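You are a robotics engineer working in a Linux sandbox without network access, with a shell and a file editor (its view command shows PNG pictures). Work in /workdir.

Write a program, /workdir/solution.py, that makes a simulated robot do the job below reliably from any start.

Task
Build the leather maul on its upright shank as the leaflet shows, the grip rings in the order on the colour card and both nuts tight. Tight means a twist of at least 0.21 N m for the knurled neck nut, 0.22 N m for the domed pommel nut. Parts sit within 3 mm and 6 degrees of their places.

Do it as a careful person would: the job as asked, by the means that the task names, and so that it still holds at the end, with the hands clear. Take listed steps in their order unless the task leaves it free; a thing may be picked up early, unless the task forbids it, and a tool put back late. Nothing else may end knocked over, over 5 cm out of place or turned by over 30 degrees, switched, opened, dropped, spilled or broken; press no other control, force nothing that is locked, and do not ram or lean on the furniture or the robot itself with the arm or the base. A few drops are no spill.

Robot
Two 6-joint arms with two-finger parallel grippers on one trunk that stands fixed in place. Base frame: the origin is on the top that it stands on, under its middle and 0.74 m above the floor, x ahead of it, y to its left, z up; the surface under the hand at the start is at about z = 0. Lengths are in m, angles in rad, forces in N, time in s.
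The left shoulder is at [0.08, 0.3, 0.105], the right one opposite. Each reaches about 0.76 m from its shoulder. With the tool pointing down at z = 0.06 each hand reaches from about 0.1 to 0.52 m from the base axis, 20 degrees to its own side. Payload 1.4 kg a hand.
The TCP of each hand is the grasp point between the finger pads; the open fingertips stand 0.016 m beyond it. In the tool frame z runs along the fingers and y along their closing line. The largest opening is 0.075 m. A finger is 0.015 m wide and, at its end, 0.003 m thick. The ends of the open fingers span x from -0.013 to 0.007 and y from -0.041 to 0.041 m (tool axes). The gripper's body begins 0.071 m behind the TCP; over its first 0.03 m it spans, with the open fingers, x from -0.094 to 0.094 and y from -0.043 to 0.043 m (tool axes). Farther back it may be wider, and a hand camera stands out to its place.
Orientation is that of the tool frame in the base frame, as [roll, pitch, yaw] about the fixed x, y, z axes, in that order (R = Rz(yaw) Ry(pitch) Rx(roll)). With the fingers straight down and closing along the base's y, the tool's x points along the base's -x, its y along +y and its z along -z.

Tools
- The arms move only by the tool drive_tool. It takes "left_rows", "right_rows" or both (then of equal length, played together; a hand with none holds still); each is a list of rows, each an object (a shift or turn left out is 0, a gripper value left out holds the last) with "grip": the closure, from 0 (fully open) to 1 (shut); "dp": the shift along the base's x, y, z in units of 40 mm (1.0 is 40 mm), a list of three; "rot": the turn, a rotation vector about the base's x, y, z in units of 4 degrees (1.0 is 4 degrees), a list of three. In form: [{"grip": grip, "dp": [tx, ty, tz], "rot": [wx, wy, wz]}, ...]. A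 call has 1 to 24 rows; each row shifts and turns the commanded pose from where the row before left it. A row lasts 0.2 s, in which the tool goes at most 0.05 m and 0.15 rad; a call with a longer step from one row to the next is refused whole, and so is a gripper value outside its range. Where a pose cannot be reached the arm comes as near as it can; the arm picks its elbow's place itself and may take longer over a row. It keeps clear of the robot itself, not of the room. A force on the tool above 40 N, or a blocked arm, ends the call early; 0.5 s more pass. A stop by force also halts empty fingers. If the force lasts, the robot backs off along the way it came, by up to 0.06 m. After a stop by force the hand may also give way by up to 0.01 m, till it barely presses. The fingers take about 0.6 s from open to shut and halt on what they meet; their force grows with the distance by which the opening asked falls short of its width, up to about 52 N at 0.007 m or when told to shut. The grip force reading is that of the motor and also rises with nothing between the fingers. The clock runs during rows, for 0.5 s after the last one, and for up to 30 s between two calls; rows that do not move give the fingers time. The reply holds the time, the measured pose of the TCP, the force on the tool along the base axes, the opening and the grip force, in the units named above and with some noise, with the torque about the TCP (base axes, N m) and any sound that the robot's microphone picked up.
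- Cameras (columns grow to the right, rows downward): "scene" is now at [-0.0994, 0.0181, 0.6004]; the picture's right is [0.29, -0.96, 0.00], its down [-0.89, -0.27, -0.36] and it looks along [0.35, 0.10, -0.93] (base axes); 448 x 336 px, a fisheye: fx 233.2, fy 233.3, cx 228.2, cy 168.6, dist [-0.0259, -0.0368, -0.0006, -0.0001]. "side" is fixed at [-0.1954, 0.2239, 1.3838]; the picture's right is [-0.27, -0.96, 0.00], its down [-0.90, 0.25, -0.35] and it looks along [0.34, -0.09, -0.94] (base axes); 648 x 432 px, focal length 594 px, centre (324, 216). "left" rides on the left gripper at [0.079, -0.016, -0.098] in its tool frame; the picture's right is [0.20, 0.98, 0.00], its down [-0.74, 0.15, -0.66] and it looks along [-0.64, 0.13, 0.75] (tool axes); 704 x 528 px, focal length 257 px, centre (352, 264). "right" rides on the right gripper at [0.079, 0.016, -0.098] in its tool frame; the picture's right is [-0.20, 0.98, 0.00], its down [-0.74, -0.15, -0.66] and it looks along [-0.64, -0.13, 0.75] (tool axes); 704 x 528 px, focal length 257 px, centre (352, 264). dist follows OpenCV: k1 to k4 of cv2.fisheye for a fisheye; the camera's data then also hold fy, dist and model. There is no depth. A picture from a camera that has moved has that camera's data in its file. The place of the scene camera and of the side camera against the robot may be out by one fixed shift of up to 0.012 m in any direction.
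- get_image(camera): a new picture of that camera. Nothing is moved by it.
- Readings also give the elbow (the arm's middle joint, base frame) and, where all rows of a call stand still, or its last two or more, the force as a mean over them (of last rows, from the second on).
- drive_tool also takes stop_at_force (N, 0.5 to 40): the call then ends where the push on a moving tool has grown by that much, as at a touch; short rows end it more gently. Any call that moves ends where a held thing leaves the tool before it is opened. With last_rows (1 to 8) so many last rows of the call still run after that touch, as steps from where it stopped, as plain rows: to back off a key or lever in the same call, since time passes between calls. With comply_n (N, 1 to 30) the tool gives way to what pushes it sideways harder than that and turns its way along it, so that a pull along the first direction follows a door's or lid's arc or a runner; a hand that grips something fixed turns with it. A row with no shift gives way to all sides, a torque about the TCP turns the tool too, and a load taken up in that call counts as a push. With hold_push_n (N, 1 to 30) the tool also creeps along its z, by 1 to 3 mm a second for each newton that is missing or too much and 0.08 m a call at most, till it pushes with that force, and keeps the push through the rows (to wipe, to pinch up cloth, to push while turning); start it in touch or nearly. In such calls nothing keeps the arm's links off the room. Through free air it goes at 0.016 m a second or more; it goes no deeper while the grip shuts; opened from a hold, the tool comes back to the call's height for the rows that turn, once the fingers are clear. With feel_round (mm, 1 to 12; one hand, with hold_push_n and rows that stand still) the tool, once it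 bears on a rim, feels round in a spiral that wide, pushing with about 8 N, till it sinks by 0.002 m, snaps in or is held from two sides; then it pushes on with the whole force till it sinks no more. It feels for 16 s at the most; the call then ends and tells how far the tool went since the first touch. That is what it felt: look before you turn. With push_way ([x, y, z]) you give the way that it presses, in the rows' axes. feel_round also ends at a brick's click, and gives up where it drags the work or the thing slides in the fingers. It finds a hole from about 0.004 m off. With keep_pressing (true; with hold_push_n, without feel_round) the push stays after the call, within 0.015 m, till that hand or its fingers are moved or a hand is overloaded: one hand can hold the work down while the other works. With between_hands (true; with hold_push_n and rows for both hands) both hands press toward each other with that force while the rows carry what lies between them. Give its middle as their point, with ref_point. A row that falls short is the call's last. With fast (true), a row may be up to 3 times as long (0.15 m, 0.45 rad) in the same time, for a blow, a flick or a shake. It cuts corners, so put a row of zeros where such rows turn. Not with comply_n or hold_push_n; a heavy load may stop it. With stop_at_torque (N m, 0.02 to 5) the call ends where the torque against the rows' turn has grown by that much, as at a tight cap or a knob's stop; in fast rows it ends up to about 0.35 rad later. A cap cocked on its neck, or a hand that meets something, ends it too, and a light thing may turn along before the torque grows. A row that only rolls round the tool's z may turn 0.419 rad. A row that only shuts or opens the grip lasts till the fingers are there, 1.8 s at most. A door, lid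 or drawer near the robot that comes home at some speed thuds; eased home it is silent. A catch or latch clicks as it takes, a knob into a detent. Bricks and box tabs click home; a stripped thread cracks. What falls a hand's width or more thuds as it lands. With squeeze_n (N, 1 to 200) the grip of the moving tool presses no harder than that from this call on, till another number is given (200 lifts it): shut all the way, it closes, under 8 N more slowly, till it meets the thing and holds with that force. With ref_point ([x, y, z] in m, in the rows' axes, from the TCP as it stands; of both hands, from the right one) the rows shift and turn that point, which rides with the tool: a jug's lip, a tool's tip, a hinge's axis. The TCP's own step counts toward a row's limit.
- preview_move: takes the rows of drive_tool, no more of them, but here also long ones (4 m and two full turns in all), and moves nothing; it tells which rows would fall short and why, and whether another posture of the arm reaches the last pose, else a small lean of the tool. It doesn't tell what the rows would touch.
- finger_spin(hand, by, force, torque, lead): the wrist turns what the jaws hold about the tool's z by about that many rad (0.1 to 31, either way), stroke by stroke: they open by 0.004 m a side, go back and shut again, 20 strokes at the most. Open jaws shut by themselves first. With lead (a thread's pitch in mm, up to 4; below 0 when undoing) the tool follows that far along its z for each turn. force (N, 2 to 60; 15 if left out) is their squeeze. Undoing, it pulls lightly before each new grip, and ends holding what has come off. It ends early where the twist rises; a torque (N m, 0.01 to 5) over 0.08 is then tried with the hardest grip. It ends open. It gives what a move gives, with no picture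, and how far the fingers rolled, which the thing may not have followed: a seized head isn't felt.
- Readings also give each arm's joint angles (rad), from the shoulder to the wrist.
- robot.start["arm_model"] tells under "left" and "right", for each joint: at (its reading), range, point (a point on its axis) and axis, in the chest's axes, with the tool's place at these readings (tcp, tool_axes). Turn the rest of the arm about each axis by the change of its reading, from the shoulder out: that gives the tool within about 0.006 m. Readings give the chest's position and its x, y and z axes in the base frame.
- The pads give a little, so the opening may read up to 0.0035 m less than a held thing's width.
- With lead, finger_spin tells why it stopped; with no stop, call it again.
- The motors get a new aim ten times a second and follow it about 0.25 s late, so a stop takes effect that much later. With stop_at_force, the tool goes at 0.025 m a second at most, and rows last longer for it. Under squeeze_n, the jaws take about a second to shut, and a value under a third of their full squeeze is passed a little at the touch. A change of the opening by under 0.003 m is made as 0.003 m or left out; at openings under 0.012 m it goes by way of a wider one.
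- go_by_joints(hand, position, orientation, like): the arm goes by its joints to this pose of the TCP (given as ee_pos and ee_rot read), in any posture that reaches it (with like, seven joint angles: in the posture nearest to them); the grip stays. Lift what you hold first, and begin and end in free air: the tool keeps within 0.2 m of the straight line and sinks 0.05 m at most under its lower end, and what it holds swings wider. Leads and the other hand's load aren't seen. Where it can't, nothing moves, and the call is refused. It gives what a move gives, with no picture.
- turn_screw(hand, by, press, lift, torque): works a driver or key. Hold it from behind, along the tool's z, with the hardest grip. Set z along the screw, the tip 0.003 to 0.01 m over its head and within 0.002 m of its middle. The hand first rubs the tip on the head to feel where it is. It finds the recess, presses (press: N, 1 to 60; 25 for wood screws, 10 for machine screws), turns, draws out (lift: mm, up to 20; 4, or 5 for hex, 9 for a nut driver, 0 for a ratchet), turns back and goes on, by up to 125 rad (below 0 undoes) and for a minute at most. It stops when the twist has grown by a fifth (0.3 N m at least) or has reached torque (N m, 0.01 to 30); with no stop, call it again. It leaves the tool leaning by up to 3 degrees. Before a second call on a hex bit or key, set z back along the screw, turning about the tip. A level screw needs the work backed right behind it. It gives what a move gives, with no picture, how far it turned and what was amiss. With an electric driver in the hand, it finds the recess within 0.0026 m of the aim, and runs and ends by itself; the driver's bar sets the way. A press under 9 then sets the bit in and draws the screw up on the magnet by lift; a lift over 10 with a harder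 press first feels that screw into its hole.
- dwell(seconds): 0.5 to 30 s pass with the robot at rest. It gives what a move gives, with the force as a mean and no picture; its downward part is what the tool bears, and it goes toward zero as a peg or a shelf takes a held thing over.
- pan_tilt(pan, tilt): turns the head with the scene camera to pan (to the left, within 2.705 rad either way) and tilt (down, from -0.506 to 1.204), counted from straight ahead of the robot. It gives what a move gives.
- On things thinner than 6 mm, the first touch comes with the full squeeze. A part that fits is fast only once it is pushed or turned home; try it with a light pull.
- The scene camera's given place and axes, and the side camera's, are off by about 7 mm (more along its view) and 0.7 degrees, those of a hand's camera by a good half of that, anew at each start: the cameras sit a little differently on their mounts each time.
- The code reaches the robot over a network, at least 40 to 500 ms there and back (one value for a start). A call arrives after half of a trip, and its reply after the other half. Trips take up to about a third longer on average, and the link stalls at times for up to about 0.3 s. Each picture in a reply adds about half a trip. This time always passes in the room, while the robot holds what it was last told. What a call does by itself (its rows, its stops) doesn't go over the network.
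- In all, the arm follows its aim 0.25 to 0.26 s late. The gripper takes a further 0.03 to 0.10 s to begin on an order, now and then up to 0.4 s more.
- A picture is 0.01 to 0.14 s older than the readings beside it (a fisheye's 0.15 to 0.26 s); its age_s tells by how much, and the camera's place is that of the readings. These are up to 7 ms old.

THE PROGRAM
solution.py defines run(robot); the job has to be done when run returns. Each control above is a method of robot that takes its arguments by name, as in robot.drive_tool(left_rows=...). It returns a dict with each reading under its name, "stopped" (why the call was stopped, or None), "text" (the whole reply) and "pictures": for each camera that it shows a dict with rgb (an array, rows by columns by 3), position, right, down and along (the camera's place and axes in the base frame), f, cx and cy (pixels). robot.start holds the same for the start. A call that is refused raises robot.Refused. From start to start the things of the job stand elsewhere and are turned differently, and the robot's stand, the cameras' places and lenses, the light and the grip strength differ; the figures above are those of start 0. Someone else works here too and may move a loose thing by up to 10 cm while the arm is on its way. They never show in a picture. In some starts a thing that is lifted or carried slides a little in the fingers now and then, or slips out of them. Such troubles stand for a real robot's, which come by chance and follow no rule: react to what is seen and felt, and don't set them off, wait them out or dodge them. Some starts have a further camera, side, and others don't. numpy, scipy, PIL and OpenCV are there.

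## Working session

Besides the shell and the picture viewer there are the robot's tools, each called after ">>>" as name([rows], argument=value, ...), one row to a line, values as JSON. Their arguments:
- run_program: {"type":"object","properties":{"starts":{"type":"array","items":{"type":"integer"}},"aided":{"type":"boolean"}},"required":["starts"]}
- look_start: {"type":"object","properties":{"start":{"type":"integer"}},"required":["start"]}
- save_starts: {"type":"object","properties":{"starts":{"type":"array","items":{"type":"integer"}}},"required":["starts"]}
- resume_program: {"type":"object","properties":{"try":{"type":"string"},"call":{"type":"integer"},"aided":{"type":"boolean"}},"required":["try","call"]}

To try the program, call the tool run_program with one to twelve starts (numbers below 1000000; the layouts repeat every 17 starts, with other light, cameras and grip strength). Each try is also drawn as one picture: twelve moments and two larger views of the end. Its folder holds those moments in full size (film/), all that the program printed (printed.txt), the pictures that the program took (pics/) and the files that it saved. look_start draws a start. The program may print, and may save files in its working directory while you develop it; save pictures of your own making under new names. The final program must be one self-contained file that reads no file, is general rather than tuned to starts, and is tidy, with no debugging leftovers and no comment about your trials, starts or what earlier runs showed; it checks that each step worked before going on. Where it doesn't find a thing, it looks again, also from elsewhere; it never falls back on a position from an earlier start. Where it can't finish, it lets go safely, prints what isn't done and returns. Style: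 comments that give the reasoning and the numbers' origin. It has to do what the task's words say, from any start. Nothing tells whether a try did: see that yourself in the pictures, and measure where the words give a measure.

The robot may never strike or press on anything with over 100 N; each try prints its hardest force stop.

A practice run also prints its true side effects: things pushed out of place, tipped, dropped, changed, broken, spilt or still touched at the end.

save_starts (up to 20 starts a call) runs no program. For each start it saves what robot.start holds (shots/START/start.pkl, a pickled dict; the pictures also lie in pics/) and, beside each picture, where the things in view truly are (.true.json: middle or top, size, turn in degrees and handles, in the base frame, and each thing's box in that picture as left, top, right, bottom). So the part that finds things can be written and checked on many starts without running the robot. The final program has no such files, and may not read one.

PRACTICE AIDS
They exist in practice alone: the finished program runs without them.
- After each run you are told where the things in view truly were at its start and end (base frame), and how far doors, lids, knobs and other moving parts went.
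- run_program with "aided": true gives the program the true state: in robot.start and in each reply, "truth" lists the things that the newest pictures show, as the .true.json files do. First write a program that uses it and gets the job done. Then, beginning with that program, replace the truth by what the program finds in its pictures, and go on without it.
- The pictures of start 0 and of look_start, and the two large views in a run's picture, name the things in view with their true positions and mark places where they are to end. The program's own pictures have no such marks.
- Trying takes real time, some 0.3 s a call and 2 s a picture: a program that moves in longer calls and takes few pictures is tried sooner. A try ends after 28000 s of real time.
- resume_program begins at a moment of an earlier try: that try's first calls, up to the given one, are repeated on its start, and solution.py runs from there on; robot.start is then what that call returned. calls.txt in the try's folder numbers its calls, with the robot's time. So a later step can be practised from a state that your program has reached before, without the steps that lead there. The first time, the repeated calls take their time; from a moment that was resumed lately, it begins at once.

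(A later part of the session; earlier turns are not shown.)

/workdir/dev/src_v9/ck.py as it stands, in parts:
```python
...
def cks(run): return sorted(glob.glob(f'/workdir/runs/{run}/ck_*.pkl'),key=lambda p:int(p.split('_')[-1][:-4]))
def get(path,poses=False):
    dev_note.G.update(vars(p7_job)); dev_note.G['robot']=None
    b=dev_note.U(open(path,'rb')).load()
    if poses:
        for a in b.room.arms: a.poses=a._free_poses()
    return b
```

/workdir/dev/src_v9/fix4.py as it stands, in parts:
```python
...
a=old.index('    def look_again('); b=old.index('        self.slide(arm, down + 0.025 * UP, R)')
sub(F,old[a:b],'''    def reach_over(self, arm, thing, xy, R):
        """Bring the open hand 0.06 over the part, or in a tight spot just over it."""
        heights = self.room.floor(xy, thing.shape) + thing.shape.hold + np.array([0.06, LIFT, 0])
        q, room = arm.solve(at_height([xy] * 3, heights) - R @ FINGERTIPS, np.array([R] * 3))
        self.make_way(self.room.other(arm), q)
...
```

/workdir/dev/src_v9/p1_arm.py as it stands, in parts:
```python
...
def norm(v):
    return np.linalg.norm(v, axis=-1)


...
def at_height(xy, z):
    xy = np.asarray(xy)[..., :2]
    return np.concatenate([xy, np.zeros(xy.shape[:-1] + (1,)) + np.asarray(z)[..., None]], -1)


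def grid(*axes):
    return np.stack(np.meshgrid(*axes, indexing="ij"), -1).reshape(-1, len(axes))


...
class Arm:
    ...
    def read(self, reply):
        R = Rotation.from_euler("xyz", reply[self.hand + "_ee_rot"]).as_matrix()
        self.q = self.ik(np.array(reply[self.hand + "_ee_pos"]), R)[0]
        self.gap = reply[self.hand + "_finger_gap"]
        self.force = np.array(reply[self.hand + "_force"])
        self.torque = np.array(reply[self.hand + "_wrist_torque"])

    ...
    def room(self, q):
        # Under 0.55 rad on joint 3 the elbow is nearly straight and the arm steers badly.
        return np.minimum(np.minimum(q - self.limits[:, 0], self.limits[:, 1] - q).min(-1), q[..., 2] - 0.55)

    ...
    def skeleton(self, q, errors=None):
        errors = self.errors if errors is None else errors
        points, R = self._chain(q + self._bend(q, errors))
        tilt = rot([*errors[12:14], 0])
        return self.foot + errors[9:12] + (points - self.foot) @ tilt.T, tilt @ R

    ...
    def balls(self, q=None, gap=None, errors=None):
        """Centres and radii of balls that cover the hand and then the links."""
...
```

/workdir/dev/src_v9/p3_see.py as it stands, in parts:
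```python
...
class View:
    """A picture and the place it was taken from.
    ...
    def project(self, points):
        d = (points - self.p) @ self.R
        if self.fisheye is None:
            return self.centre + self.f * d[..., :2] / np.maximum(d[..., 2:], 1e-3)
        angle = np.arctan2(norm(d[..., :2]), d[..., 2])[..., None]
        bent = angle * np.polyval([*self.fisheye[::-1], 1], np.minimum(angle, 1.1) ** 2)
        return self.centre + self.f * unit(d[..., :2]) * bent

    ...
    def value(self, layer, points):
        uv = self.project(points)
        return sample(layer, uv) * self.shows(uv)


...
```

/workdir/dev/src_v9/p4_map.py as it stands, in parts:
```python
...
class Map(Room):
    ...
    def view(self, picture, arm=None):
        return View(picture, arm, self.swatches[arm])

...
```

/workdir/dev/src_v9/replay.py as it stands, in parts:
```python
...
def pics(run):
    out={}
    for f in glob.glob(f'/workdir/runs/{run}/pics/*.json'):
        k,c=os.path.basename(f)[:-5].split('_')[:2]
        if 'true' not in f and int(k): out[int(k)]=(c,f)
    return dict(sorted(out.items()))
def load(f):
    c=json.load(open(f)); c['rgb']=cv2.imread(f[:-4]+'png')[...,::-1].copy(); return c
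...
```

```bash
cd /workdir/src; grep -n "^def \|^class \|    def " p3_see.py p4_map.py p7_job.py; sed -n 1,120p p3_see.py
```

```text
p3_see.py:6:def contrast(a, b):
p3_see.py:12:def chroma(tone):
p3_see.py:16:def sample(image, uv):
p3_see.py:25:class View:
p3_see.py:34:    def __init__(self, picture, arm, swatches):
p3_see.py:48:    def _find_table(self, swatches):
p3_see.py:69:    def project(self, points):
p3_see.py:77:    def shows(self, uv, border=2):
p3_see.py:82:    def outline(self, points, count=48):
p3_see.py:95:    def edges(self, uv, normals, reach):
p3_see.py:110:    def fit(self, shape, centre, reach=0.005):
p3_see.py:127:    def bore(self, top):
p3_see.py:146:    def finger_rays(self):
p3_see.py:173:    def round_things(self):
p3_see.py:203:    def colour_of(self, shape, centre):
p3_see.py:216:    def across(self, point):
p3_see.py:220:    def rod(self, xy, lowest):
p3_see.py:238:    def stack_ends(self, shape, centre, rises):
p3_see.py:255:    def seek(self, points, shifts, cover):
p3_see.py:265:    def stands_out(self, points, shifts, slack):
p3_see.py:278:    def value(self, layer, points):
p3_see.py:286:def paper_on_table(view, inner, outer):
p3_see.py:290:def paper_edge(view, inner, outer):
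p3_see.py:295:def print_on_paper(view, inner, outer):
p3_see.py:300:def board_on_table(view, inner, outer):
p3_see.py:305:def sign_template(size, slack):
p3_see.py:318:def stripes_template(slack):
p3_see.py:328:def plate_template(size, slack):
p3_see.py:337:def best_pose(views, template, poses):
p4_map.py:6:class Sighting:
p4_map.py:10:    def __init__(self, view, shape, centre, fit):
p4_map.py:23:    def locate(self, shape):
p4_map.py:32:class Thing:
p4_map.py:35:    def __init__(self, xy, shape, doubt):
p4_map.py:41:    def typical(self, feature):
p4_map.py:45:    def unlike(self, shape):
p4_map.py:62:def unlike_colour(colour, shape, wanted):
p4_map.py:85:class Map(Room):
p4_map.py:89:    def __init__(self, start):
p4_map.py:97:    def view(self, picture, arm=None):
p4_map.py:100:    def add(self, thing):
p4_map.py:104:    def outlines(self, view):
p4_map.py:124:    def add_overview(self, view):
p4_map.py:131:    def add_fingers(self, view):
p4_map.py:137:    def bare(self, view):
p4_map.py:142:    def stray(self, bares, shape):
p4_map.py:154:    def fallen(self, views, shape, xy, reach):
p4_map.py:167:        def fits(middle, step, count, slack):
p4_map.py:190:    def missing(self, first):
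p4_map.py:194:    def read_card(self, view):
p4_map.py:213:    def assign(self, first):
p4_map.py:228:    def choices(self, index):
p4_map.py:230:        def alike(k):
p4_map.py:235:    def match(self, view, sightings):
p4_map.py:254:    def add_look(self, view):
p4_map.py:273:    def discover(self, sighting):
p4_map.py:284:    def adjust(self):
p4_map.py:312:    def _terms(self, arm, first):
p4_map.py:324:        def misses(errors, xy):
p4_map.py:330:        def term(x):
p7_job.py:24:class Load:
p7_job.py:28:    def __init__(self, shape, centre, axes, home):
p7_job.py:33:def heading(R):
p7_job.py:38:def yaw_from(R, yaw):
p7_job.py:44:def opening(shape):
p7_job.py:48:class Builder(Finder):
p7_job.py:51:    def __init__(self, robot):
p7_job.py:56:    def begin_part(self):
p7_job.py:66:    def rate(self, arm, xy, path, yaw, pitch, gap, touching):
p7_job.py:76:    def dare(self):
p7_job.py:80:    def novelty(self, arm, xy, yaw, pitch):
p7_job.py:88:    def best_yaws(self, arm, xy, path, pitches, gap, touching, axis=None):
p7_job.py:100:    def at_table(self, arm, xy, thing, pitches, axis=None):
p7_job.py:105:    def at_shank(self, arm, shape, pitches):
p7_job.py:116:    def direct_plan(self, thing, xy):
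p7_job.py:127:    def free_spot(self, arm, thing, pitch, better_than):
p7_job.py:144:    def relay_plan(self, thing, better_than, axis=None):
p7_job.py:160:    def swing_plan(self, shape, height):
p7_job.py:182:    def holds(self, arm):
p7_job.py:186:    def forget(self, thing):
p7_job.py:189:    def reach_over(self, arm, thing, xy, R):
p7_job.py:197:    def look_again(self, arm, index, thing, yaw, pitch):
p7_job.py:213:    def take(self, arm, thing, yaw, pitch, index=None):
p7_job.py:246:    def set_down(self, arm, xy, yaw, pitch):
p7_job.py:261:    def relay(self, thing, better_than, index=None, axis=None):
p7_job.py:271:    def push_plans(self, thing, centre, ways):
p7_job.py:294:    def push(self, thing, centre, ways=COMPASS):
p7_job.py:315:    def put_right(self, index, near, reach):
p7_job.py:338:    def low_way(self, arm, goal, yaw, pitch, touching):
p7_job.py:365:    def carry(self, arm, goal, yaw, pitch, shank=None):
p7_job.py:383:    def post_watcher(self, arm, used):
p7_job.py:391:        def merit(ray):
p7_job.py:396:        def leaves_room(q):
p7_job.py:404:    def misalignment(self, arm, watched):
p7_job.py:426:    def part_seen(self, arm, view):
p7_job.py:448:    def thread(self, arm, yaw, pitch):
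p7_job.py:484:    def catches(self, arm, yaw, pitch):
p7_job.py:499:    def let_down(self, arm, touch, yaw, pitch):
p7_job.py:508:    def lower(self, arm, goal, R):
p7_job.py:528:    def orbit(self, arm, centre, point, yaws, pitch):
p7_job.py:535:    def let_go(self, arm):
p7_job.py:547:    def mount(self, index):
p7_job.py:585:    def close_in(self, shape, centre):
p7_job.py:599:    def swing_to(self, arm, centre, point, yaw, pitch):
p7_job.py:607:    def straighten(self):
p7_job.py:620:    def press_home(self, index, rise):
p7_job.py:633:    def stroke(self, arm, shape, centre, yaws, pitch):
p7_job.py:654:    def tighten(self, index):
p7_job.py:685:    def turn_over(self, index, rise):
p7_job.py:710:    def put_on(self, index):
p7_job.py:747:    def recover(self):
p7_job.py:776:    def prepare(self):
p7_job.py:785:    def build(self):
p7_job.py:803:def run(robot):
from p2_room import *  # build


# ---------------------------------------------------------------------------- pictures

def contrast(a, b):
    """Difference of two tones. Brightness counts half, since shadows and glare change it too."""
    d = a - b
    return norm(d - 0.5 * d.mean(-1, keepdims=True))


def chroma(tone):
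    return tone - tone.mean(-1, keepdims=True)


def sample(image, uv):
    """The image's values at an array of places. OpenCV wants them as a block of short rows."""
    count = uv.size // 2
    block = np.zeros((count // 1024 + 1, 1024, 2), np.float32)
    block.reshape(-1, 2)[:count] = uv.reshape(-1, 2)
    values = cv2.remap(image, block, None, cv2.INTER_LINEAR, borderMode=cv2.BORDER_REPLICATE)
    return values.reshape(-1, *image.shape[2:])[:count].reshape(uv.shape[:-1] + image.shape[2:])


class View:
    """A picture and the place it was taken from.

    Tones are logarithms of the pixel values, so their differences do not depend on the
    light's strength or the camera's colour cast. `table` tells how much each pixel has the
    table's colour. The cameras differ in that colour as much as green does from grey, so the
    first guess comes from `swatches`, which this camera's first pictures of the table fill.
    """

    def __init__(self, picture, arm, swatches):
        self.tone = np.log(cv2.GaussianBlur(picture["rgb"].astype(np.float32), (0, 0), 0.7) + 8)
        self.size = np.array(self.tone.shape[1::-1])
        self.f = np.array([picture["f"], picture.get("fy", picture["f"])])
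        self.centre = np.array([picture["cx"], picture["cy"]]) - 0.5
        self.fisheye = picture.get("dist")
        self.p, self.R = picture_pose(picture)
        self.arm = arm
        if arm:
            R = self.R @ arm.eye_axes.T
            self.q = arm.ik(self.p - R @ arm.eye, R)[0]
            self.p, self.R = arm.camera(self.q)
        self._find_table(swatches)

    def _find_table(self, swatches):
        colours = chroma(self.tone)
        if len(swatches) < 3000:
            ahead = at_height(grid(np.linspace(0.1, 0.45, 35), np.linspace(-0.4, 0.4, 80)), 0)
            framed = self.arm.frames(self.q, ahead)[0] if self.arm else abs(ahead[:, 1]) < 0.25
            swatches.extend(sample(colours, self.project(ahead[framed])))
        some = colours[::4, ::4].reshape(-1, 3)
        colour = np.median(swatches or some, 0)
        for width in (0.10, 0.07, 0.05):
            near = norm(some - colour) < width
            colour = np.median(some[near], 0) if near.sum() > 50 else colour
        # Glare pales the table to about half of its colour; deep shade strengthens it a little.
        share = np.clip(colours @ colour / (colour @ colour + 1e-6), 0.55, 1.3)
        self.table = np.exp(-0.5 * (norm(colours - share[..., None] * colour) / 0.045) ** 2).astype(np.float32)
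        self.table_colour = colour
        # Paper has no more colour than warm light gives it, and is not much darker than the table even in shade.
        level = self.tone.mean(-1)
        level -= np.average(level, weights=self.table ** 4 + 1e-9)
        self.paper = (1 - self.table) * np.exp(-(norm(colours) / 0.32) ** 4) * np.clip(2 + 4 * level, 0, 1)
        self.paper = self.paper.astype(np.float32)

    def project(self, points):
        d = (points - self.p) @ self.R
        if self.fisheye is None:
            return self.centre + self.f * d[..., :2] / np.maximum(d[..., 2:], 1e-3)
        angle = np.arctan2(norm(d[..., :2]), d[..., 2])[..., None]
        bent = angle * np.polyval([*self.fisheye[::-1], 1], np.minimum(angle, 1.1) ** 2)
        return self.centre + self.f * unit(d[..., :2]) * bent

    def shows(self, uv, border=2):
        inside = ((uv > border) & (uv < self.size - 1 - border)).all(-1)
        # A fisheye's picture is black beyond 0.92 focal lengths from its middle.
        return inside if self.fisheye is None else inside & (norm((uv - self.centre) / self.f) < 0.92)

    def outline(self, points, count=48):
        """Evenly spread places on the outline of a convex body: in space, in the picture, and
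        the outward normals in the picture."""
        uv = self.project(points)
        hull = cv2.convexHull(uv.astype(np.float32), returnPoints=False)[:, 0]
        hull = np.r_[hull, hull[0]]
        way = np.r_[0, np.cumsum(norm(np.diff(uv[hull], axis=0)))]
        stations = (np.arange(count) + 0.5) / count * way[-1]
        rim = np.stack([np.interp(stations, way, column) for column in points[hull].T], 1)
        uv = self.project(rim)
        normals = unit(np.roll(uv, -1, 0) - np.roll(uv, 1, 0))[:, ::-1] * [1, -1]
        return rim, uv, normals * np.sign(((uv - uv.mean(0)) * normals).sum())

    def edges(self, uv, normals, reach):
        """Offset (px) and strength of the best edge within reach along each normal. Edges with
        table on their outer side come first, which passes over a part's inner rim."""
        steps = np.arange(-reach - 1.5, reach + 1.6, 0.25)
        places = uv[:, None] + steps[:, None] * normals[:, None]
        profile = sample(self.tone, places)
        strength, steps = contrast(profile[:, 8:], profile[:, :-8]), steps[4:-4]
        outside = sample(self.table, places[:, 4:-4] + 3 * normals[:, None])
        peaks = strength >= np.maximum(np.roll(strength, 1, 1), np.roll(strength, -1, 1))
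        merit = np.sqrt(strength) * peaks * (0.3 + outside) * (1 - 0.3 * (steps / reach) ** 2)
        best = np.argmax(merit[:, 2:-2], 1) + 2
        before, peak, after = (strength[np.arange(len(uv)), best + k] for k in (-2, 0, 2))
        between = 0.25 * (before - after) / np.minimum(before - 2 * peak + after, -1e-6)
        return steps[best] + between.clip(-0.5, 0.5), peak

    def fit(self, shape, centre, reach=0.005):
        """Move an upright part until its outline lies on edges. Returns its centre and the share
        of the outline that found an edge."""
        centre = np.array(centre)
        for narrowing in (1, 0.5, 0.3):
            pixels = max(self.f[0] / max((centre - self.p) @ self.R[:, 2], 0.05) * reach * narrowing, 1.5)
            rim, uv, normals = self.outline(shape.points + centre)
            offsets, strength = self.edges(uv, normals, pixels)
            slopes = ((self.project(rim + 1e-4 * np.eye(3)[:, None]) - uv) * normals).sum(-1).T / 1e-4
            weight = trust = np.minimum(strength / 0.12, 1) * self.shows(uv)
            for _ in range(5):
```

```bash
cd /workdir/src; sed -n 85,153p p4_map.py; sed -n 276,350p p3_see.py; cat ck.py replay.py t27.py
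```

```text
class Map(Room):
    """The room as the cameras find it. The parts on the table serve as landmarks, from which
    the true kinematics of both arms are estimated along with the parts' places."""

    def __init__(self, start):
        super().__init__(start)
        self.landmarks = []               # the things, and those that have since left their place
        self.swatches = {camera: [] for camera in (None, *self.arms)}
        self.white = self.colours = None  # the card's paper, and the colour of each part in ORDER
        self.looks = {arm: 0 for arm in self.arms}
        self.fingers = {arm: [] for arm in self.arms}      # corners in tool axes, and rays to them

    def view(self, picture, arm=None):
        return View(picture, arm, self.swatches[arm])

    def add(self, thing):
        self.things.append(thing)
        self.landmarks.append(thing)

    def outlines(self, view):
        """Shape, centre, fit and score of the round things in a picture that stand on free table."""
        found = []
        for score, size, start in view.round_things():
            if score < 0.45 or self.box_distance(at_height(start, 0)) < 0.006:
                continue
            if any(norm(start - place) < shape.radius + 0.7 * size.radius for shape, place in found):
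                continue
            fits = []
            for shape in [HEAD] if size is HEAD else [RING, WIDE_WASHER]:
                centre, fit = view.fit(shape, start)
                # The fit takes the range from the size; for a true part that agrees with the table's.
                size_error = abs(np.log(norm(centre - view.p) / norm(start - view.p)))
                if fit > 0.35 and size_error < 0.25 and view.shows(view.outline(shape.points + centre)[1], 0).all():
                    fits.append((fit - 2 * size_error, shape, centre, fit))
            if fits:
                _, shape, centre, fit = max(fits, key=lambda item: item[0])
                found.append((shape, start))
                yield shape, centre, fit, score

    def add_overview(self, view):
        """The head's camera is too coarse to tell parts apart, but shows where to look."""
        for shape, centre, fit, _ in self.outlines(view):
            place = view.p + (centre - view.p) * (view.p[2] - shape.middle) / (view.p[2] - centre[2])
            if fit > 0.5 and self.distance(place[None])[0] > 0.02:
                self.add(Thing(place[:2], shape, 0.04))

    def add_fingers(self, view):
        """The fingers show where the camera sits on the hand."""
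        self.fingers[view.arm] = [(view.arm.finger(side)[0], ray) for side, ray in zip((1, -1), view.finger_rays())]
        self.adjust()
        note('finger score', view.finger_score, view.arm.errors[14:17] * 1e3, view.arm.errors[17:] / DEG)  # dev

    def bare(self, view):
        """How much each point of the NET shows as table; -1 where the view does not tell."""
        framed, rays = view.arm.frames(view.q, NET.reshape(-1, 3))
        return np.where((framed & (norm(rays) < 0.5)).reshape(NET.shape[:2]), view.value(view.table, NET), -1)

    def stray(self, bares, shape):
        """Where something of this size and not on the map lies, or None: a spot that none of two or more
        views shows as table, with table or known things all round it. Fallen parts score 0.7, blemishes 0.4."""
        bare, space = np.max(bares, 0).clip(0), self.distance(NET)
        covered = (1 - bare) * (np.sum(np.array(bares) >= 0, 0) > 1) * (space > 0.004)
        circle = abs(norm(NET[:41, :41] - NET[20, 20]) - shape.bulk - 0.008) < 0.004
        explained = np.maximum(bare, 0.8 * (space < 0.004))
        around = cv2.filter2D(explained, -1, circle / circle.sum(), borderType=cv2.BORDER_CONSTANT)
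        score = cv2.GaussianBlur(covered, (0, 0), shape.radius / 0.012) * around ** 2 * (space > 0.008)
        note('stray', score.max(), NET.reshape(-1, 3)[score.argmax(), :2])  # dev
        return NET.reshape(-1, 3)[score.argmax(), :2] if score.max() > 0.5 else None

        return np.sqrt(sectors[:, :2].mean(1) * score.mean(1))

    def value(self, layer, points):
        uv = self.project(points)
        return sample(layer, uv) * self.shows(uv)


# A template is a list of groups of point pairs, in a box's own axes: a function that gives the
# worth of a pair in a view, the pairs' inner points and their outer points.

def paper_on_table(view, inner, outer):
    return view.value(view.paper, inner) * view.value(view.table, outer)


def paper_edge(view, inner, outer):
    step = contrast(sample(view.tone, view.project(inner)), sample(view.tone, view.project(outer)))
    return view.value(view.paper, inner) * np.maximum(view.value(view.table, outer), 0.7 * np.tanh(step / 0.2))


def print_on_paper(view, inner, outer):
    step = contrast(sample(view.tone, view.project(inner)), sample(view.tone, view.project(outer)))
    return np.tanh(step / 0.4) * view.value(view.paper, outer)


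def board_on_table(view, inner, outer):
    unlike = [norm(chroma(sample(view.tone, view.project(points))) - view.table_colour) for points in (inner, outer)]
    return np.clip((unlike[0] - unlike[1]) / 0.3, 0, 1) * view.shows(view.project(outer))


def sign_template(size, slack):
    sign = Sign((0, 0), 0, size)
    half, length = size[1] / 2, (size[2] - 0.002) / np.cos(LEAN)
    across, up = np.linspace(-0.85, 0.85, 6) * half, np.linspace(0.015, 0.12, 6)
    groups = [(paper_on_table, sign.face(across, 0.003 + slack), sign.face(across, 0) - [slack, 0, 0]),
              (paper_edge, sign.face(across, length - slack), sign.face(across, length + slack))]
    groups += [(paper_edge, sign.face(side * (half - slack), up), sign.face(side * (half + slack), up))
               for side in (-1, 1)]
    if size[1] == CARD_SIZE[1]:
        groups.append((print_on_paper, sign.face(STRIPE_MIDDLE, STRIPES), sign.face(0.07, STRIPES)))
    return groups


def stripes_template(slack):
    """The four borders of the card's block of stripes."""
    card, across = Sign((0, 0), 0, CARD_SIZE), STRIPE_MIDDLE + np.linspace(-0.025, 0.025, 6)
    groups = []
    for side, end in ((-1, STRIPES[0]), (1, STRIPES[-1])):
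        groups.append((print_on_paper, *(card.face(across, end + side * (0.005 + k * slack)) for k in (-1, 1))))
        groups.append((print_on_paper, *(card.face(STRIPE_MIDDLE + side * (0.032 + k * slack), STRIPES) for k in (-1, 1))))
    return groups


def plate_template(size, slack):
    groups = []
    for quarter in range(4):
        out, along = size[quarter % 2] / 2, np.linspace(-0.4, 0.4, 5) * size[1 - quarter % 2]
        inner, outer = (at_height(grid([out + side * slack], along), size[2] / 2) for side in (-1, 1))
        groups.append((board_on_table, inner @ turn(2, quarter * np.pi / 2).T, outer @ turn(2, quarter * np.pi / 2).T))
    return groups


def best_pose(views, template, poses):
    """The x, y, yaw among `poses` that fits the template best, and how well (0 to 1). Every
    group has to fit, but one that is hidden does not rule a pose out."""
    score = np.ones(len(poses))
    for worth, inner, outer in template:
        axes, origin = np.swapaxes(turn(2, poses[:, 2]), 1, 2), at_height(poses, 0)[:, None]
        score *= 0.1 + 0.9 * np.mean([worth(v, origin + inner @ axes, origin + outer @ axes).mean(1) for v in views], 0)
        kept = np.argsort(-score)[:max(len(poses) // 4, 3000)]
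        poses, score = poses[kept], score[kept]
    return poses[0], score[0] ** (1 / len(template))
import sys,glob,pickle
import p7_job,dev_note
from p7_job import *
def cks(run): return sorted(glob.glob(f'/workdir/runs/{run}/ck_*.pkl'),key=lambda p:int(p.split('_')[-1][:-4]))
def get(path,poses=False):
    dev_note.G.update(vars(p7_job)); dev_note.G['robot']=None
    b=dev_note.U(open(path,'rb')).load()
    if poses:
        for a in b.room.arms: a.poses=a._free_poses()
    return b
import sys,json,glob,os,pickle,cv2
from p7_job import *
import dev_note
def pics(run):
    out={}
    for f in glob.glob(f'/workdir/runs/{run}/pics/*.json'):
        k,c=os.path.basename(f)[:-5].split('_')[:2]
        if 'true' not in f and int(k): out[int(k)]=(c,f)
    return dict(sorted(out.items()))
def load(f):
    c=json.load(open(f)); c['rgb']=cv2.imread(f[:-4]+'png')[...,::-1].copy(); return c
class Fake:
    def __init__(s,start): s.start=start
def rebuild(run,last):
    """map from the survey pictures (numbers up to last)"""
    start=pickle.load(open(f'/workdir/shots/{run.split("start")[1]}/start.pkl','rb'))
    b=Builder(Fake(start)); P=pics(run); room=b.room
    it=iter([f for k,(c,f) in P.items() if c=='scene'])
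    b.overview=lambda pan=0,tilt=1: room.view(load(next(it)))
    b.find_fixtures()
    seq={a:iter([f for k,(c,f) in P.items() if c==a.hand and k<=last]) for a in room.arms}
    def scan(arm,points,weights,used):
        f=next(seq[arm],None)
        if not f: return None
        p=load(f); v=room.view(p,arm); used.append(v.q); room.add_look(v); return p,np.zeros(len(points))
    b.scan=scan; b.park=lambda a:True
    b.survey()
    for k,(c,f) in P.items():
        if k>last and c in('left','right') and room.read_card(room.view(load(f),room.arms[c=='right'])): break
    del b.scan,b.park,b.overview
    room.things=[t for t in room.things if t.sightings]; room.assign(0); room.adjust()
    return b
def views(b,run,a,z):
    if not hasattr(b.room,'swatches'):
        b.room.swatches={c:[] for c in (None,*b.room.arms)}
        for k,(c,f) in pics(run).items():
            if k<70 and c in('left','right'): b.room.view(load(f),b.room.arms[c=='right'])
    return {k:b.room.view(load(f),b.room.arms[c=='right']) for k,(c,f) in pics(run).items() if a<=k<=z and c in('left','right')}
def save(b,path):
    dev_note.G.update(vars(sys.modules['p7_job'])); b.robot=None
    for a in b.room.arms: a.poses=None
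    with open(path,'wb') as f: dev_note.P(f).dump(b)
# offline planner test on all layouts, from the truth
import sys,glob,pickle,json,time
from p7_job import *
import dev_note; dev_note.QUIET[0]=True
SH={'maul head':HEAD,'wide brass washer':WIDE_WASHER,'leather grip ring':RING,'small brass washer':SMALL_WASHER,'knurled neck nut':NECK_NUT,'domed pommel nut':POMMEL}
sys.path.insert(0,'/workdir/dev'); import stats
class Rb: pass
for n in (map(int,sys.argv[1:]) if len(sys.argv)>1 else range(17)):
    r=Rb(); r.start=pickle.load(open(f'/workdir/shots/{n}/start.pkl','rb')); b=Builder(r); room=b.room; room.doubt=0; T=stats.truth(n); T=list(T.values()) if isinstance(T,dict) else T
    for t in T:
        xy=np.array(t['centre'][:2])
        if t['name'] in SH: room.add(Thing(xy,SH[t['name']],.001))
        elif 'shank' in t['name']: room.plate=Box(xy,0,PLATE)
        elif 'card' in t['name']: room.card=Sign(xy,(t['yaw']+90)*DEG,CARD_SIZE)
        elif 'leaflet' in t['name']: room.leaflet=Sign(xy,(t['yaw']+90)*DEG,LEAFLET_SIZE)
    if not room.plate:
        v=View(r.start['pictures']['scene'],None,[]); p,s=best_pose([v],plate_template(PLATE,.008),grid(np.arange(.2,.45,.008),np.arange(-.3,.31,.008),np.arange(-90,90,15)*DEG)); room.plate=Box(p[:2],p[2],PLATE)
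    out=[]; t0=time.time()
    for t in sorted(room.things,key=lambda t:ORDER.index(t.shape)):
        room.built=SEATS[ORDER.index(t.shape)]
        m,arm,pitch,a,c=b.direct_plan(t,t.xy); s=f'{t.shape.name[0]}{arm.hand[0].upper()}{m:.1f}'
        if m<.15:
            rp=b.relay_plan(t,max(2*m,.1)); s+=('>'+rp[0].hand[0].upper()+f'{b.at_table(rp[0],t.xy,t,[rp[1][1]])[1][0]:.1f}') if rp else f'>NONE{t.xy}'
        if m<.15 and rp:
            arm,(a,pitch),(xy,c,_)=rp; s+=str(t.xy.round(3)); sh=t.shape; R=aim(a,pitch); p=at_height(t.xy,sh.hold)-R@FINGERTIPS; arm.load=Load(sh,(at_height(t.xy,sh.middle)-p)@R,R.T,None); arm.gap=2*sh.radius; arm.q=arm.solve(p+.032*UP,R)[0]
            keep=room.things; room.things=[x for x in keep if x is not t]; goal=at_height(xy,LIFT+sh.middle)-aim(c,pitch)@arm.load.centre
            legs=b.low_way(arm,goal,c,pitch,None); s+=f'[p{pitch/DEG:.0f} {xy.round(2)} y{a/DEG:.0f}>{c/DEG:.0f} m{b.direct_plan(t,xy)[0]:.1f} {legs and [len(l) for l in legs]}]'; room.things=keep; arm.load=None
        elif m>=.15:
            sh=t.shape; R=aim(a,pitch); p=at_height(t.xy,sh.hold)-R@FINGERTIPS; arm.load=Load(sh,(at_height(t.xy,sh.middle)-p)@R,R.T,None); arm.gap=2*sh.radius; arm.q=arm.solve(p+.032*UP,R)[0]
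            keep=room.things; room.things=[x for x in keep if x is not t]; c+=FIRST_TURN/2*(sh is POMMEL); goal=at_height(room.plate.xy,TIP+HOVER+sh.middle)-aim(c,pitch)@arm.load.centre
            t1=time.time(); legs=b.low_way(arm,goal,c,pitch,room.plate); s+=('/%d'%(100*norm(arm.tool(legs[1][-1])[0][:2]-goal[:2])) if legs else '/NO')+('!' if time.time()-t1>.5 else ''); room.things=keep; arm.load=None
        room.things=[x for x in room.things if x is not t]
        out.append(s) if m<.6 or 'NO' in s else 0
    room.things=[]
    for i in(2,13):
        room.built=SEATS[i+1]; arm,p,y=b.swing_plan(ORDER[i],SEATS[i]+ORDER[i].middle+NUTS[ORDER[i]][2]); out.append(f'|{arm.hand[0]}{p/DEG:.0f}/{(y[0]-y[1])/DEG:.0f}')
    print(n,room.plate.xy,len(out)-2,' '.join(out),f'{time.time()-t0:.0f}s',flush=True)
```

```bash
cd /workdir/src; sed -n 1,182p p7_job.py
```

```text
from p6_look import *  # build


# ---------------------------------------------------------------------------- the job

FINGERTIPS = np.array([0, 0, 0.015])      # the point between the fingertips, in tool axes
PADS = np.array([0, 0, 0.007])            # the point that takes a nut on the shank
HOVER = 0.010                             # a part is lined up this far over the shank's tip
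# The tool cannot stand upright as high as the tip, and from 35 degrees on its camera comes too
# near the table at a flat part. So parts are taken at a slant, and threaded at the same one.
SLANTS = np.array([30, 35, 25, 40]) * DEG
HEAD_SLANTS = np.array([55, 50, 45, 40, 35, 30]) * DEG
ANY_SLANTS = np.array([30, 20, 10, 0, -10, -20, -28, -35]) * DEG
TIPPING_SLANTS = np.array([-35, -25, -15, 30, 40, 50]) * DEG
LIFT = 0.035                              # takes a part or a finger over the tallest flat part
FIRST_TURN = 60 * DEG                     # lets the pommel's thread catch
# For each nut: the twist asked for (N m), its thread's lead, and how far over its final middle
# it is gripped at first and at last. The neck nut is gripped high, as the fingers have to stay
# over the wide washer; the pommel is gripped low, as they would slip off its dome.
NUTS = {NECK_NUT: (0.21, 0.00175, 0.009, 0.0045), POMMEL: (0.22, 0.00125, 0.005, -0.001)}
RISEN = 0.17                              # a twist (N m) above what the joints' friction gives


class Load:
    """A part in a hand. `centre` and `axes` are its pose in tool axes, `home` the thing that it
    was on the table, and the yaw and pitch at which it was taken."""

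    def __init__(self, shape, centre, axes, home):
        self.shape, self.centre, self.axes, self.home = shape, centre, axes, home
        self.tries = 0                    # at putting it back


def heading(R):
    """The level direction in which a tool with a level closing line leans."""
    return np.cross(R[..., 1], UP)


def yaw_from(R, yaw):
    """The angle from the compass direction `yaw` to the tool's heading."""
    x, y, _ = heading(R) @ turn(2, yaw)
    return np.arctan2(y, x)


def opening(shape):
    return min(2 * shape.radius + 0.016, FULL_GAP)


class Builder(Finder):
    """Takes the parts, threads them on the shank and tightens the nuts."""

    def __init__(self, robot):
        super().__init__(robot, Map(robot.start))
        self.done = 0                     # parts that are on the shank, nuts only once tight
        self.begin_part()

    def begin_part(self):
        self.faults = 0                   # since it was last seen to how the present part lies
        self.lost_at = None               # where the present part was last known to be
        self.maybe_on = False             # whether it was let go or lost over the shank
        self.caution = 0.001              # space to be kept beside the balls that cover the hand
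        self.tried = []                   # arm, place and tool axes of each attempt at the present part
        self.swung = []                   # arm and pitch of each attempt to work it on the shank

    # ---- planning

    def rate(self, arm, xy, path, yaw, pitch, gap, touching):
        """Merit, for each yaw and pitch, of taking the fingertips through `path`, which lists
        distance back from xy, height and added yaw. It is above 0 if the joints have room and
        nothing is touched."""
        R = np.array([aim(yaw + turned, pitch) for _, _, turned in path])
        points = np.array([at_height(xy, z) - back * heading(axes) for (back, z, _), axes in zip(path, R)])
        q, room = arm.solve(points - R @ FINGERTIPS, R)
        free = self.room.clearance(arm, q, gap, touching, alone=True)
        return np.minimum((room - 0.05) / 0.25, (free - self.caution) / 0.015).min(0).clip(None, 1)

    def dare(self):
        """The balls stand out beyond the hand by some millimetres, which are used if nothing else will do."""
        self.caution = max(self.caution - 0.002, -0.005)

    def novelty(self, arm, xy, yaw, pitch):
        """An attempt that failed counts against those like it, so that the next one differs."""
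        R, factor = aim(yaw, pitch), np.ones(np.shape(yaw))
        for other, place, before in self.tried:
            if other is arm and norm(place - xy) < 0.02:
                factor = factor * np.where(norm(rotvec(R @ before.T)) < 0.3, 0.4, 1)
        return factor

    def best_yaws(self, arm, xy, path, pitches, gap, touching, axis=None):
        """For each pitch the best yaw and its merit: as square to the arm as may be, and within
        12 degrees of a level `axis`."""
        aside = np.arange(-84, 85, 7) * DEG
        yaws = np.arctan2(*(xy - arm.foot[:2])[::-1]) + aside
        ways = grid(yaws, pitches).T
        merit = self.rate(arm, xy, path, *ways, gap, touching) * self.novelty(arm, xy, *ways)
        if axis is not None:
            merit *= abs(turn(2, ways[0])[..., 1] @ axis) < np.sin(12 * DEG)
        merit = merit.reshape(len(yaws), -1) * (1 - 0.15 * abs(aside[:, None]))
        return yaws[merit.argmax(0)], merit.max(0)

    def at_table(self, arm, xy, thing, pitches, axis=None):
        floor = self.room.floor(xy, thing.shape)
        path = [(0, floor + thing.shape.hold + rise, 0) for rise in (0, LIFT / 2, LIFT)]
        return self.best_yaws(arm, xy, path, pitches, opening(thing.shape), thing, axis)

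    def at_shank(self, arm, shape, pitches):
        on = TIP + shape.hold
        first = FIRST_TURN / 2 * (shape is POMMEL)
        path = [(0.07, on + HOVER + 0.01, first), (0, on + HOVER + 0.005, first)]
        if shape is POMMEL:
            path += [(0, on + HOVER, -first), (0.05, on, -first)]
        else:
            # Whether the fingers clear the rod is seen to when the part is let down.
            path += [(0.05, max(TIP - 0.09, self.room.built) + shape.hold, 0)]
        return self.best_yaws(arm, self.room.plate.xy, path, pitches, opening(shape), self.room.plate)

    def direct_plan(self, thing, xy):
        """Merit, arm, pitch and the yaws at table and shank for taking a part from xy straight to its place."""
        pitches, plans = HEAD_SLANTS if thing.shape is HEAD else SLANTS, []
        for arm in self.room.arms:
            there, take = self.at_table(arm, xy, thing, pitches)
            here, thread = self.at_shank(arm, thing.shape, pitches)
            merit = np.minimum(take, thread) * (1 - 0.08 * np.arange(len(pitches)))
            k = merit.argmax()
            plans.append((merit[k], arm, pitches[k], there[k], here[k]))
        return max(plans, key=lambda plan: plan[0])

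    def free_spot(self, arm, thing, pitch, better_than):
        """Where this arm can set the part down so that it can then be taken to the shank, and the yaw."""
        # Between the arms' feet and the shank there is sure to be table.
        spots = grid(np.arange(0.14, 0.43, 0.02), np.arange(-0.34, 0.35, 0.02))
        # The hand is 0.11 long from its middle to its camera, and should be free to turn.
        spots = spots[norm(spots - self.room.plate.xy) > 0.125]
        space = self.room.distance(at_height(spots, 0), thing) - thing.shape.radius
        order = np.argsort(norm(spots - thing.xy) - 2 * space.clip(0, 0.05))
        best = better_than, None
        for xy in spots[order][space[order] > 0.025][:150:2]:
            yaw, merit = self.at_table(arm, xy, thing, [pitch])
            if merit[0] > 0.2:
                best = max(best, (self.direct_plan(thing, xy)[0], (xy, yaw[0])), key=lambda item: item[0])
            if best[0] > 0.5:
                break
        return best[1]

    def relay_plan(self, thing, better_than, axis=None):
        """Arm, yaw and pitch for taking a part that cannot go straight to the shank, and the place,
        yaw and pitch for setting it down where it can; or None. If the head lies along a level
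        `axis`, the hand tips it by 65 degrees or more: leaning by under 40, it falls on its base."""
        pitches, plans = ANY_SLANTS if axis is None else TIPPING_SLANTS, []
        for arm in self.room.arms:
            yaws, merits = self.at_table(arm, thing.xy, thing, pitches, axis)
            merits *= 1 if axis is None else abs(pitches - pitches.mean())
            plans += [(merit, arm, yaw, pitch) for merit, yaw, pitch in zip(merits, yaws, pitches) if merit > 0]
        for _, arm, yaw, pitch in sorted(plans, key=lambda plan: -plan[0])[:6]:
            later = pitch if axis is None else pitches[-1 if pitch < 0 else 0]
            spot = self.free_spot(arm, thing, later, better_than)
            if spot:
                return arm, (yaw, pitch), (*spot, later)
        return None

    def swing_plan(self, shape, height):
        """Arm, pitch and the first and last yaw of the longest free clockwise swing round the
        shank, 110 degrees at most. The flatter the hand, the better its wrist lies for the twist."""
        xy, plans = self.room.plate.xy, []
        path = [(0, height - 0.005, 0), (0, height + 0.005, 0), (0.02, height - 0.005, 0)]
        for pitch in np.array([55, 50, 45, 40]) * DEG:
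            for arm in self.room.arms:
                yaws = np.arctan2(*(xy - arm.foot[:2])[::-1]) + np.arange(90, -91, -5) * DEG
                merit = self.rate(arm, xy, path, yaws, np.full(len(yaws), pitch), opening(shape), self.room.plate)
                spans = [(k, k + steps) for steps in range(6, 23) for k in range(len(yaws) - steps)]
                spans = [(a, b) for a, b in spans if merit[a:b + 1].min() > 0.3]
                if spans:
                    a, b = max(spans, key=lambda span: span[1] - span[0] - 0.01 * abs(sum(span) + 1 - len(yaws)))
                    # Stretched far out, an arm strays from its path and drags the shank along.
                    worth = (b - a) * 0.6 ** self.swung.count((arm, pitch)) - 40 * norm(xy - arm.foot[:2])
                    plans.append((worth, arm, pitch, yaws[[a, b]]))
        if not plans:
            raise Trouble(f"no hand can swing round the {shape.name}")
        return max(plans, key=lambda plan: plan[0])[1:]

    # ---- taking and setting down

    def holds(self, arm):
```

```bash
cd /workdir/src; cat > t69.py <<'E'
from replay import *
import sys
YS=np.arange(0.2,1.0,0.005); XS=np.arange(-0.05,0.62,0.01)
def edge(views,side):
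    pts=at_height(grid(XS,side*YS),0)
    t=np.max([v.value(v.table,pts) for v in views],0).reshape(len(XS),-1)
    share=np.sort(t,0)[-8:].mean(0)
    gain=np.cumsum(share-0.5)
    return YS[gain.argmax()],share
rows=[];tiles=[]
for run in sorted(os.listdir('../runs')):
    if not run.startswith(('048','049','050','055','056','057')): continue
    lay=int(run.split('start')[1])%17
    P=pics(run)
    f=[f for k,(c,f) in P.items() if c=='scene'][:1]
    if not f: continue
    v=View(load(f[0]),None,[])
    l,s=edge([v],1); r,s2=edge([v],-1)
    f0=f'/workdir/runs/{run}/pics/000_scene.json'
    e0=''
    if os.path.exists(f0):
        v0=View(load(f0),None,[]); e0=(round(edge([v0],1)[0],3),round(edge([v0],-1)[0],3))
    rows.append((lay,run,round(l,3),round(r,3),round(l+r,3),e0))
for r in sorted(rows): print(*r)
E
export OMP_NUM_THREADS=1; python3 t69.py 2>&1 | sed 's/np.float64//g' | head -70
```

```text
0 048_start204 0.66 0.565 1.225 ((0.56), (0.56))
0 055_start238 0.685 0.565 1.25 ((0.68), (0.56))
0 057_start255 0.69 0.555 1.245 ((0.685), (0.54))
1 049_start205 0.62 0.625 1.245 ((0.615), (0.625))
1 055_start239 0.61 0.615 1.225 ((0.615), (0.61))
1 057_start256 0.615 0.62 1.235 ((0.615), (0.62))
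2 049_start206 0.63 0.595 1.225 ((0.635), (0.595))
2 055_start240 0.645 0.6 1.245 ((0.63), (0.595))
2 057_start257 0.61 0.615 1.225 ((0.61), (0.62))
3 049_start207 0.615 0.625 1.24 ((0.61), (0.62))
3 055_start241 0.625 0.59 1.215 ((0.63), (0.59))
3 057_start258 0.61 0.625 1.235 ((0.605), (0.625))
4 049_start208 0.775 0.4 1.175 ((0.795), (0.42))
4 055_start242 0.845 0.4 1.245 ((0.845), (0.4))
4 057_start259 0.705 0.41 1.115 ((0.79), (0.415))
5 049_start209 0.605 0.635 1.24 ((0.605), (0.64))
5 056_start243 0.63 0.52 1.15 ((0.63), (0.62))
5 057_start260 0.62 0.575 1.195 ((0.62), (0.475))
6 050_start210 0.6 0.66 1.26 ((0.595), (0.645))
6 056_start244 0.61 0.635 1.245 ((0.6), (0.625))
6 057_start261 0.615 0.63 1.245 ((0.615), (0.615))
7 050_start211 0.6 0.605 1.205 ((0.6), (0.6))
7 056_start245 0.62 0.61 1.23 ((0.625), (0.61))
7 057_start262 0.64 0.61 1.25 ((0.64), (0.605))
8 050_start212 0.43 0.82 1.25 ((0.43), (0.82))
8 056_start246 0.42 0.85 1.27 ((0.425), (0.85))
8 057_start263 0.435 0.81 1.245 ((0.425), (0.8))
9 050_start213 0.615 0.625 1.24 ((0.6), (0.62))
9 056_start247 0.635 0.63 1.265 ((0.63), (0.63))
9 057_start264 0.625 0.615 1.24 ((0.625), (0.615))
10 050_start214 0.675 0.56 1.235 ((0.665), (0.56))
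10 055_start231 0.67 0.565 1.235 ((0.67), (0.575))
10 056_start248 0.66 0.56 1.22 ((0.665), (0.56))
10 057_start265 0.68 0.545 1.225 ((0.685), (0.545))
11 050_start215 0.63 0.61 1.24 ((0.63), (0.61))
11 055_start232 0.6 0.635 1.235 ((0.605), (0.63))
11 056_start249 0.62 0.62 1.24 ((0.615), (0.62))
11 057_start266 0.51 0.64 1.15 ((0.575), (0.64))
12 048_start199 0.635 0.61 1.245 ((0.635), (0.605))
12 055_start233 0.63 0.6 1.23 ((0.625), (0.6))
12 056_start250 0.63 0.6 1.23 ((0.635), (0.595))
13 048_start200 0.415 0.84 1.255 ((0.425), (0.83))
13 055_start234 0.425 0.795 1.22 ((0.42), (0.815))
13 056_start251 0.44 0.8 1.24 ((0.445), (0.805))
14 048_start201 0.825 0.425 1.25 ((0.825), (0.425))
14 049_start218 0.79 0.4 1.19 ((0.81), (0.4))
14 055_start235 0.77 0.41 1.18 ((0.795), (0.415))
14 056_start252 0.815 0.4 1.215 ((0.825), (0.4))
15 048_start202 0.615 0.64 1.255 ((0.6), (0.64))
15 055_start236 0.51 0.645 1.155 ((0.545), (0.645))
15 056_start253 0.595 0.625 1.22 ((0.585), (0.62))
16 048_start203 0.465 0.785 1.25 ((0.455), (0.775))
16 055_start237 0.475 0.755 1.23 ((0.475), (0.75))
16 056_start254 0.495 0.795 1.29 ((0.495), (0.79))
```

```bash
cd /workdir/src; cat > t70.py <<'E'
from ck import *
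from replay import pics, load
import cv2
b=get(cks('058_start263')[0]); room=b.room; arm=room.arms[0]
start={'left_ee_pos':[0.2516, 0.2374, 0.2205],'left_ee_rot':[-3.124, 0.576, 3.028],'left_finger_gap':.075,'left_force':[0,0,0],'left_wrist_torque':[0,0,0]}
arm.read(start); print(arm.q, arm.errors[:14].round(3)); pts,R=arm.skeleton(arm.q); print(pts.round(3))
c,r=arm.balls(); print(c[-11:].round(3), r[-11:])
p=load('/workdir/runs/059_start263/pics/085_scene.json'); v=room.view(p)
im=cv2.resize(p['rgb'],None,fx=3,fy=3,interpolation=cv2.INTER_CUBIC).copy()
def P(x): return ((v.project(np.array(x,float))+.5)*3).astype(np.int32)
for cc,rr in zip(c[-11:],r[-11:]):
    cv2.circle(im,tuple(map(int,P(cc))),int(3*rr/norm(cc-v.p)*233),(255,0,0),1)
for y,col in((.43,(0,255,0)),(.40,(0,0,255)),(.38,(255,0,255))):
    cv2.polylines(im,[P([[x,y,0] for x in np.linspace(-.1,.6,20)])],False,col,1)
    for x in (-.02,.03):
        cv2.polylines(im,[P([[x,y,z] for z in np.linspace(0,.6,20)])],False,col,1)
cv2.imwrite('/workdir/view/a.png',im[...,::-1]); print('ok')
E
python3 t70.py 2>&1 | head -40
```

```text
[-0.37 -0.54  1.88  1.24 -0.12 -0.21] [ 0.   -0.   -0.01 -0.02  0.01  0.03  0.    0.    0.   -0.01  0.    0.    0.01 -0.02]
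[[ 0.05  0.3   0.  ]
 [ 0.07  0.3   0.1 ]
 [-0.06  0.34  0.33]
 [ 0.15  0.26  0.45]
 [ 0.19  0.25  0.39]
 [ 0.19  0.25  0.39]
 [ 0.24  0.24  0.23]]
[[ 0.24  0.23  0.42]
 [ 0.15  0.26  0.45]
 [ 0.1   0.28  0.42]
 [ 0.06  0.29  0.4 ]
 [ 0.02  0.31  0.38]
 [-0.02  0.33  0.35]
 [-0.06  0.34  0.33]
 [-0.03  0.33  0.28]
 [-0.01  0.32  0.24]
 [ 0.02  0.32  0.2 ]
 [ 0.04  0.31  0.15]] [0.04 0.04 0.04 0.04 0.04 0.04 0.04 0.04 0.04 0.04 0.04]
ok
```

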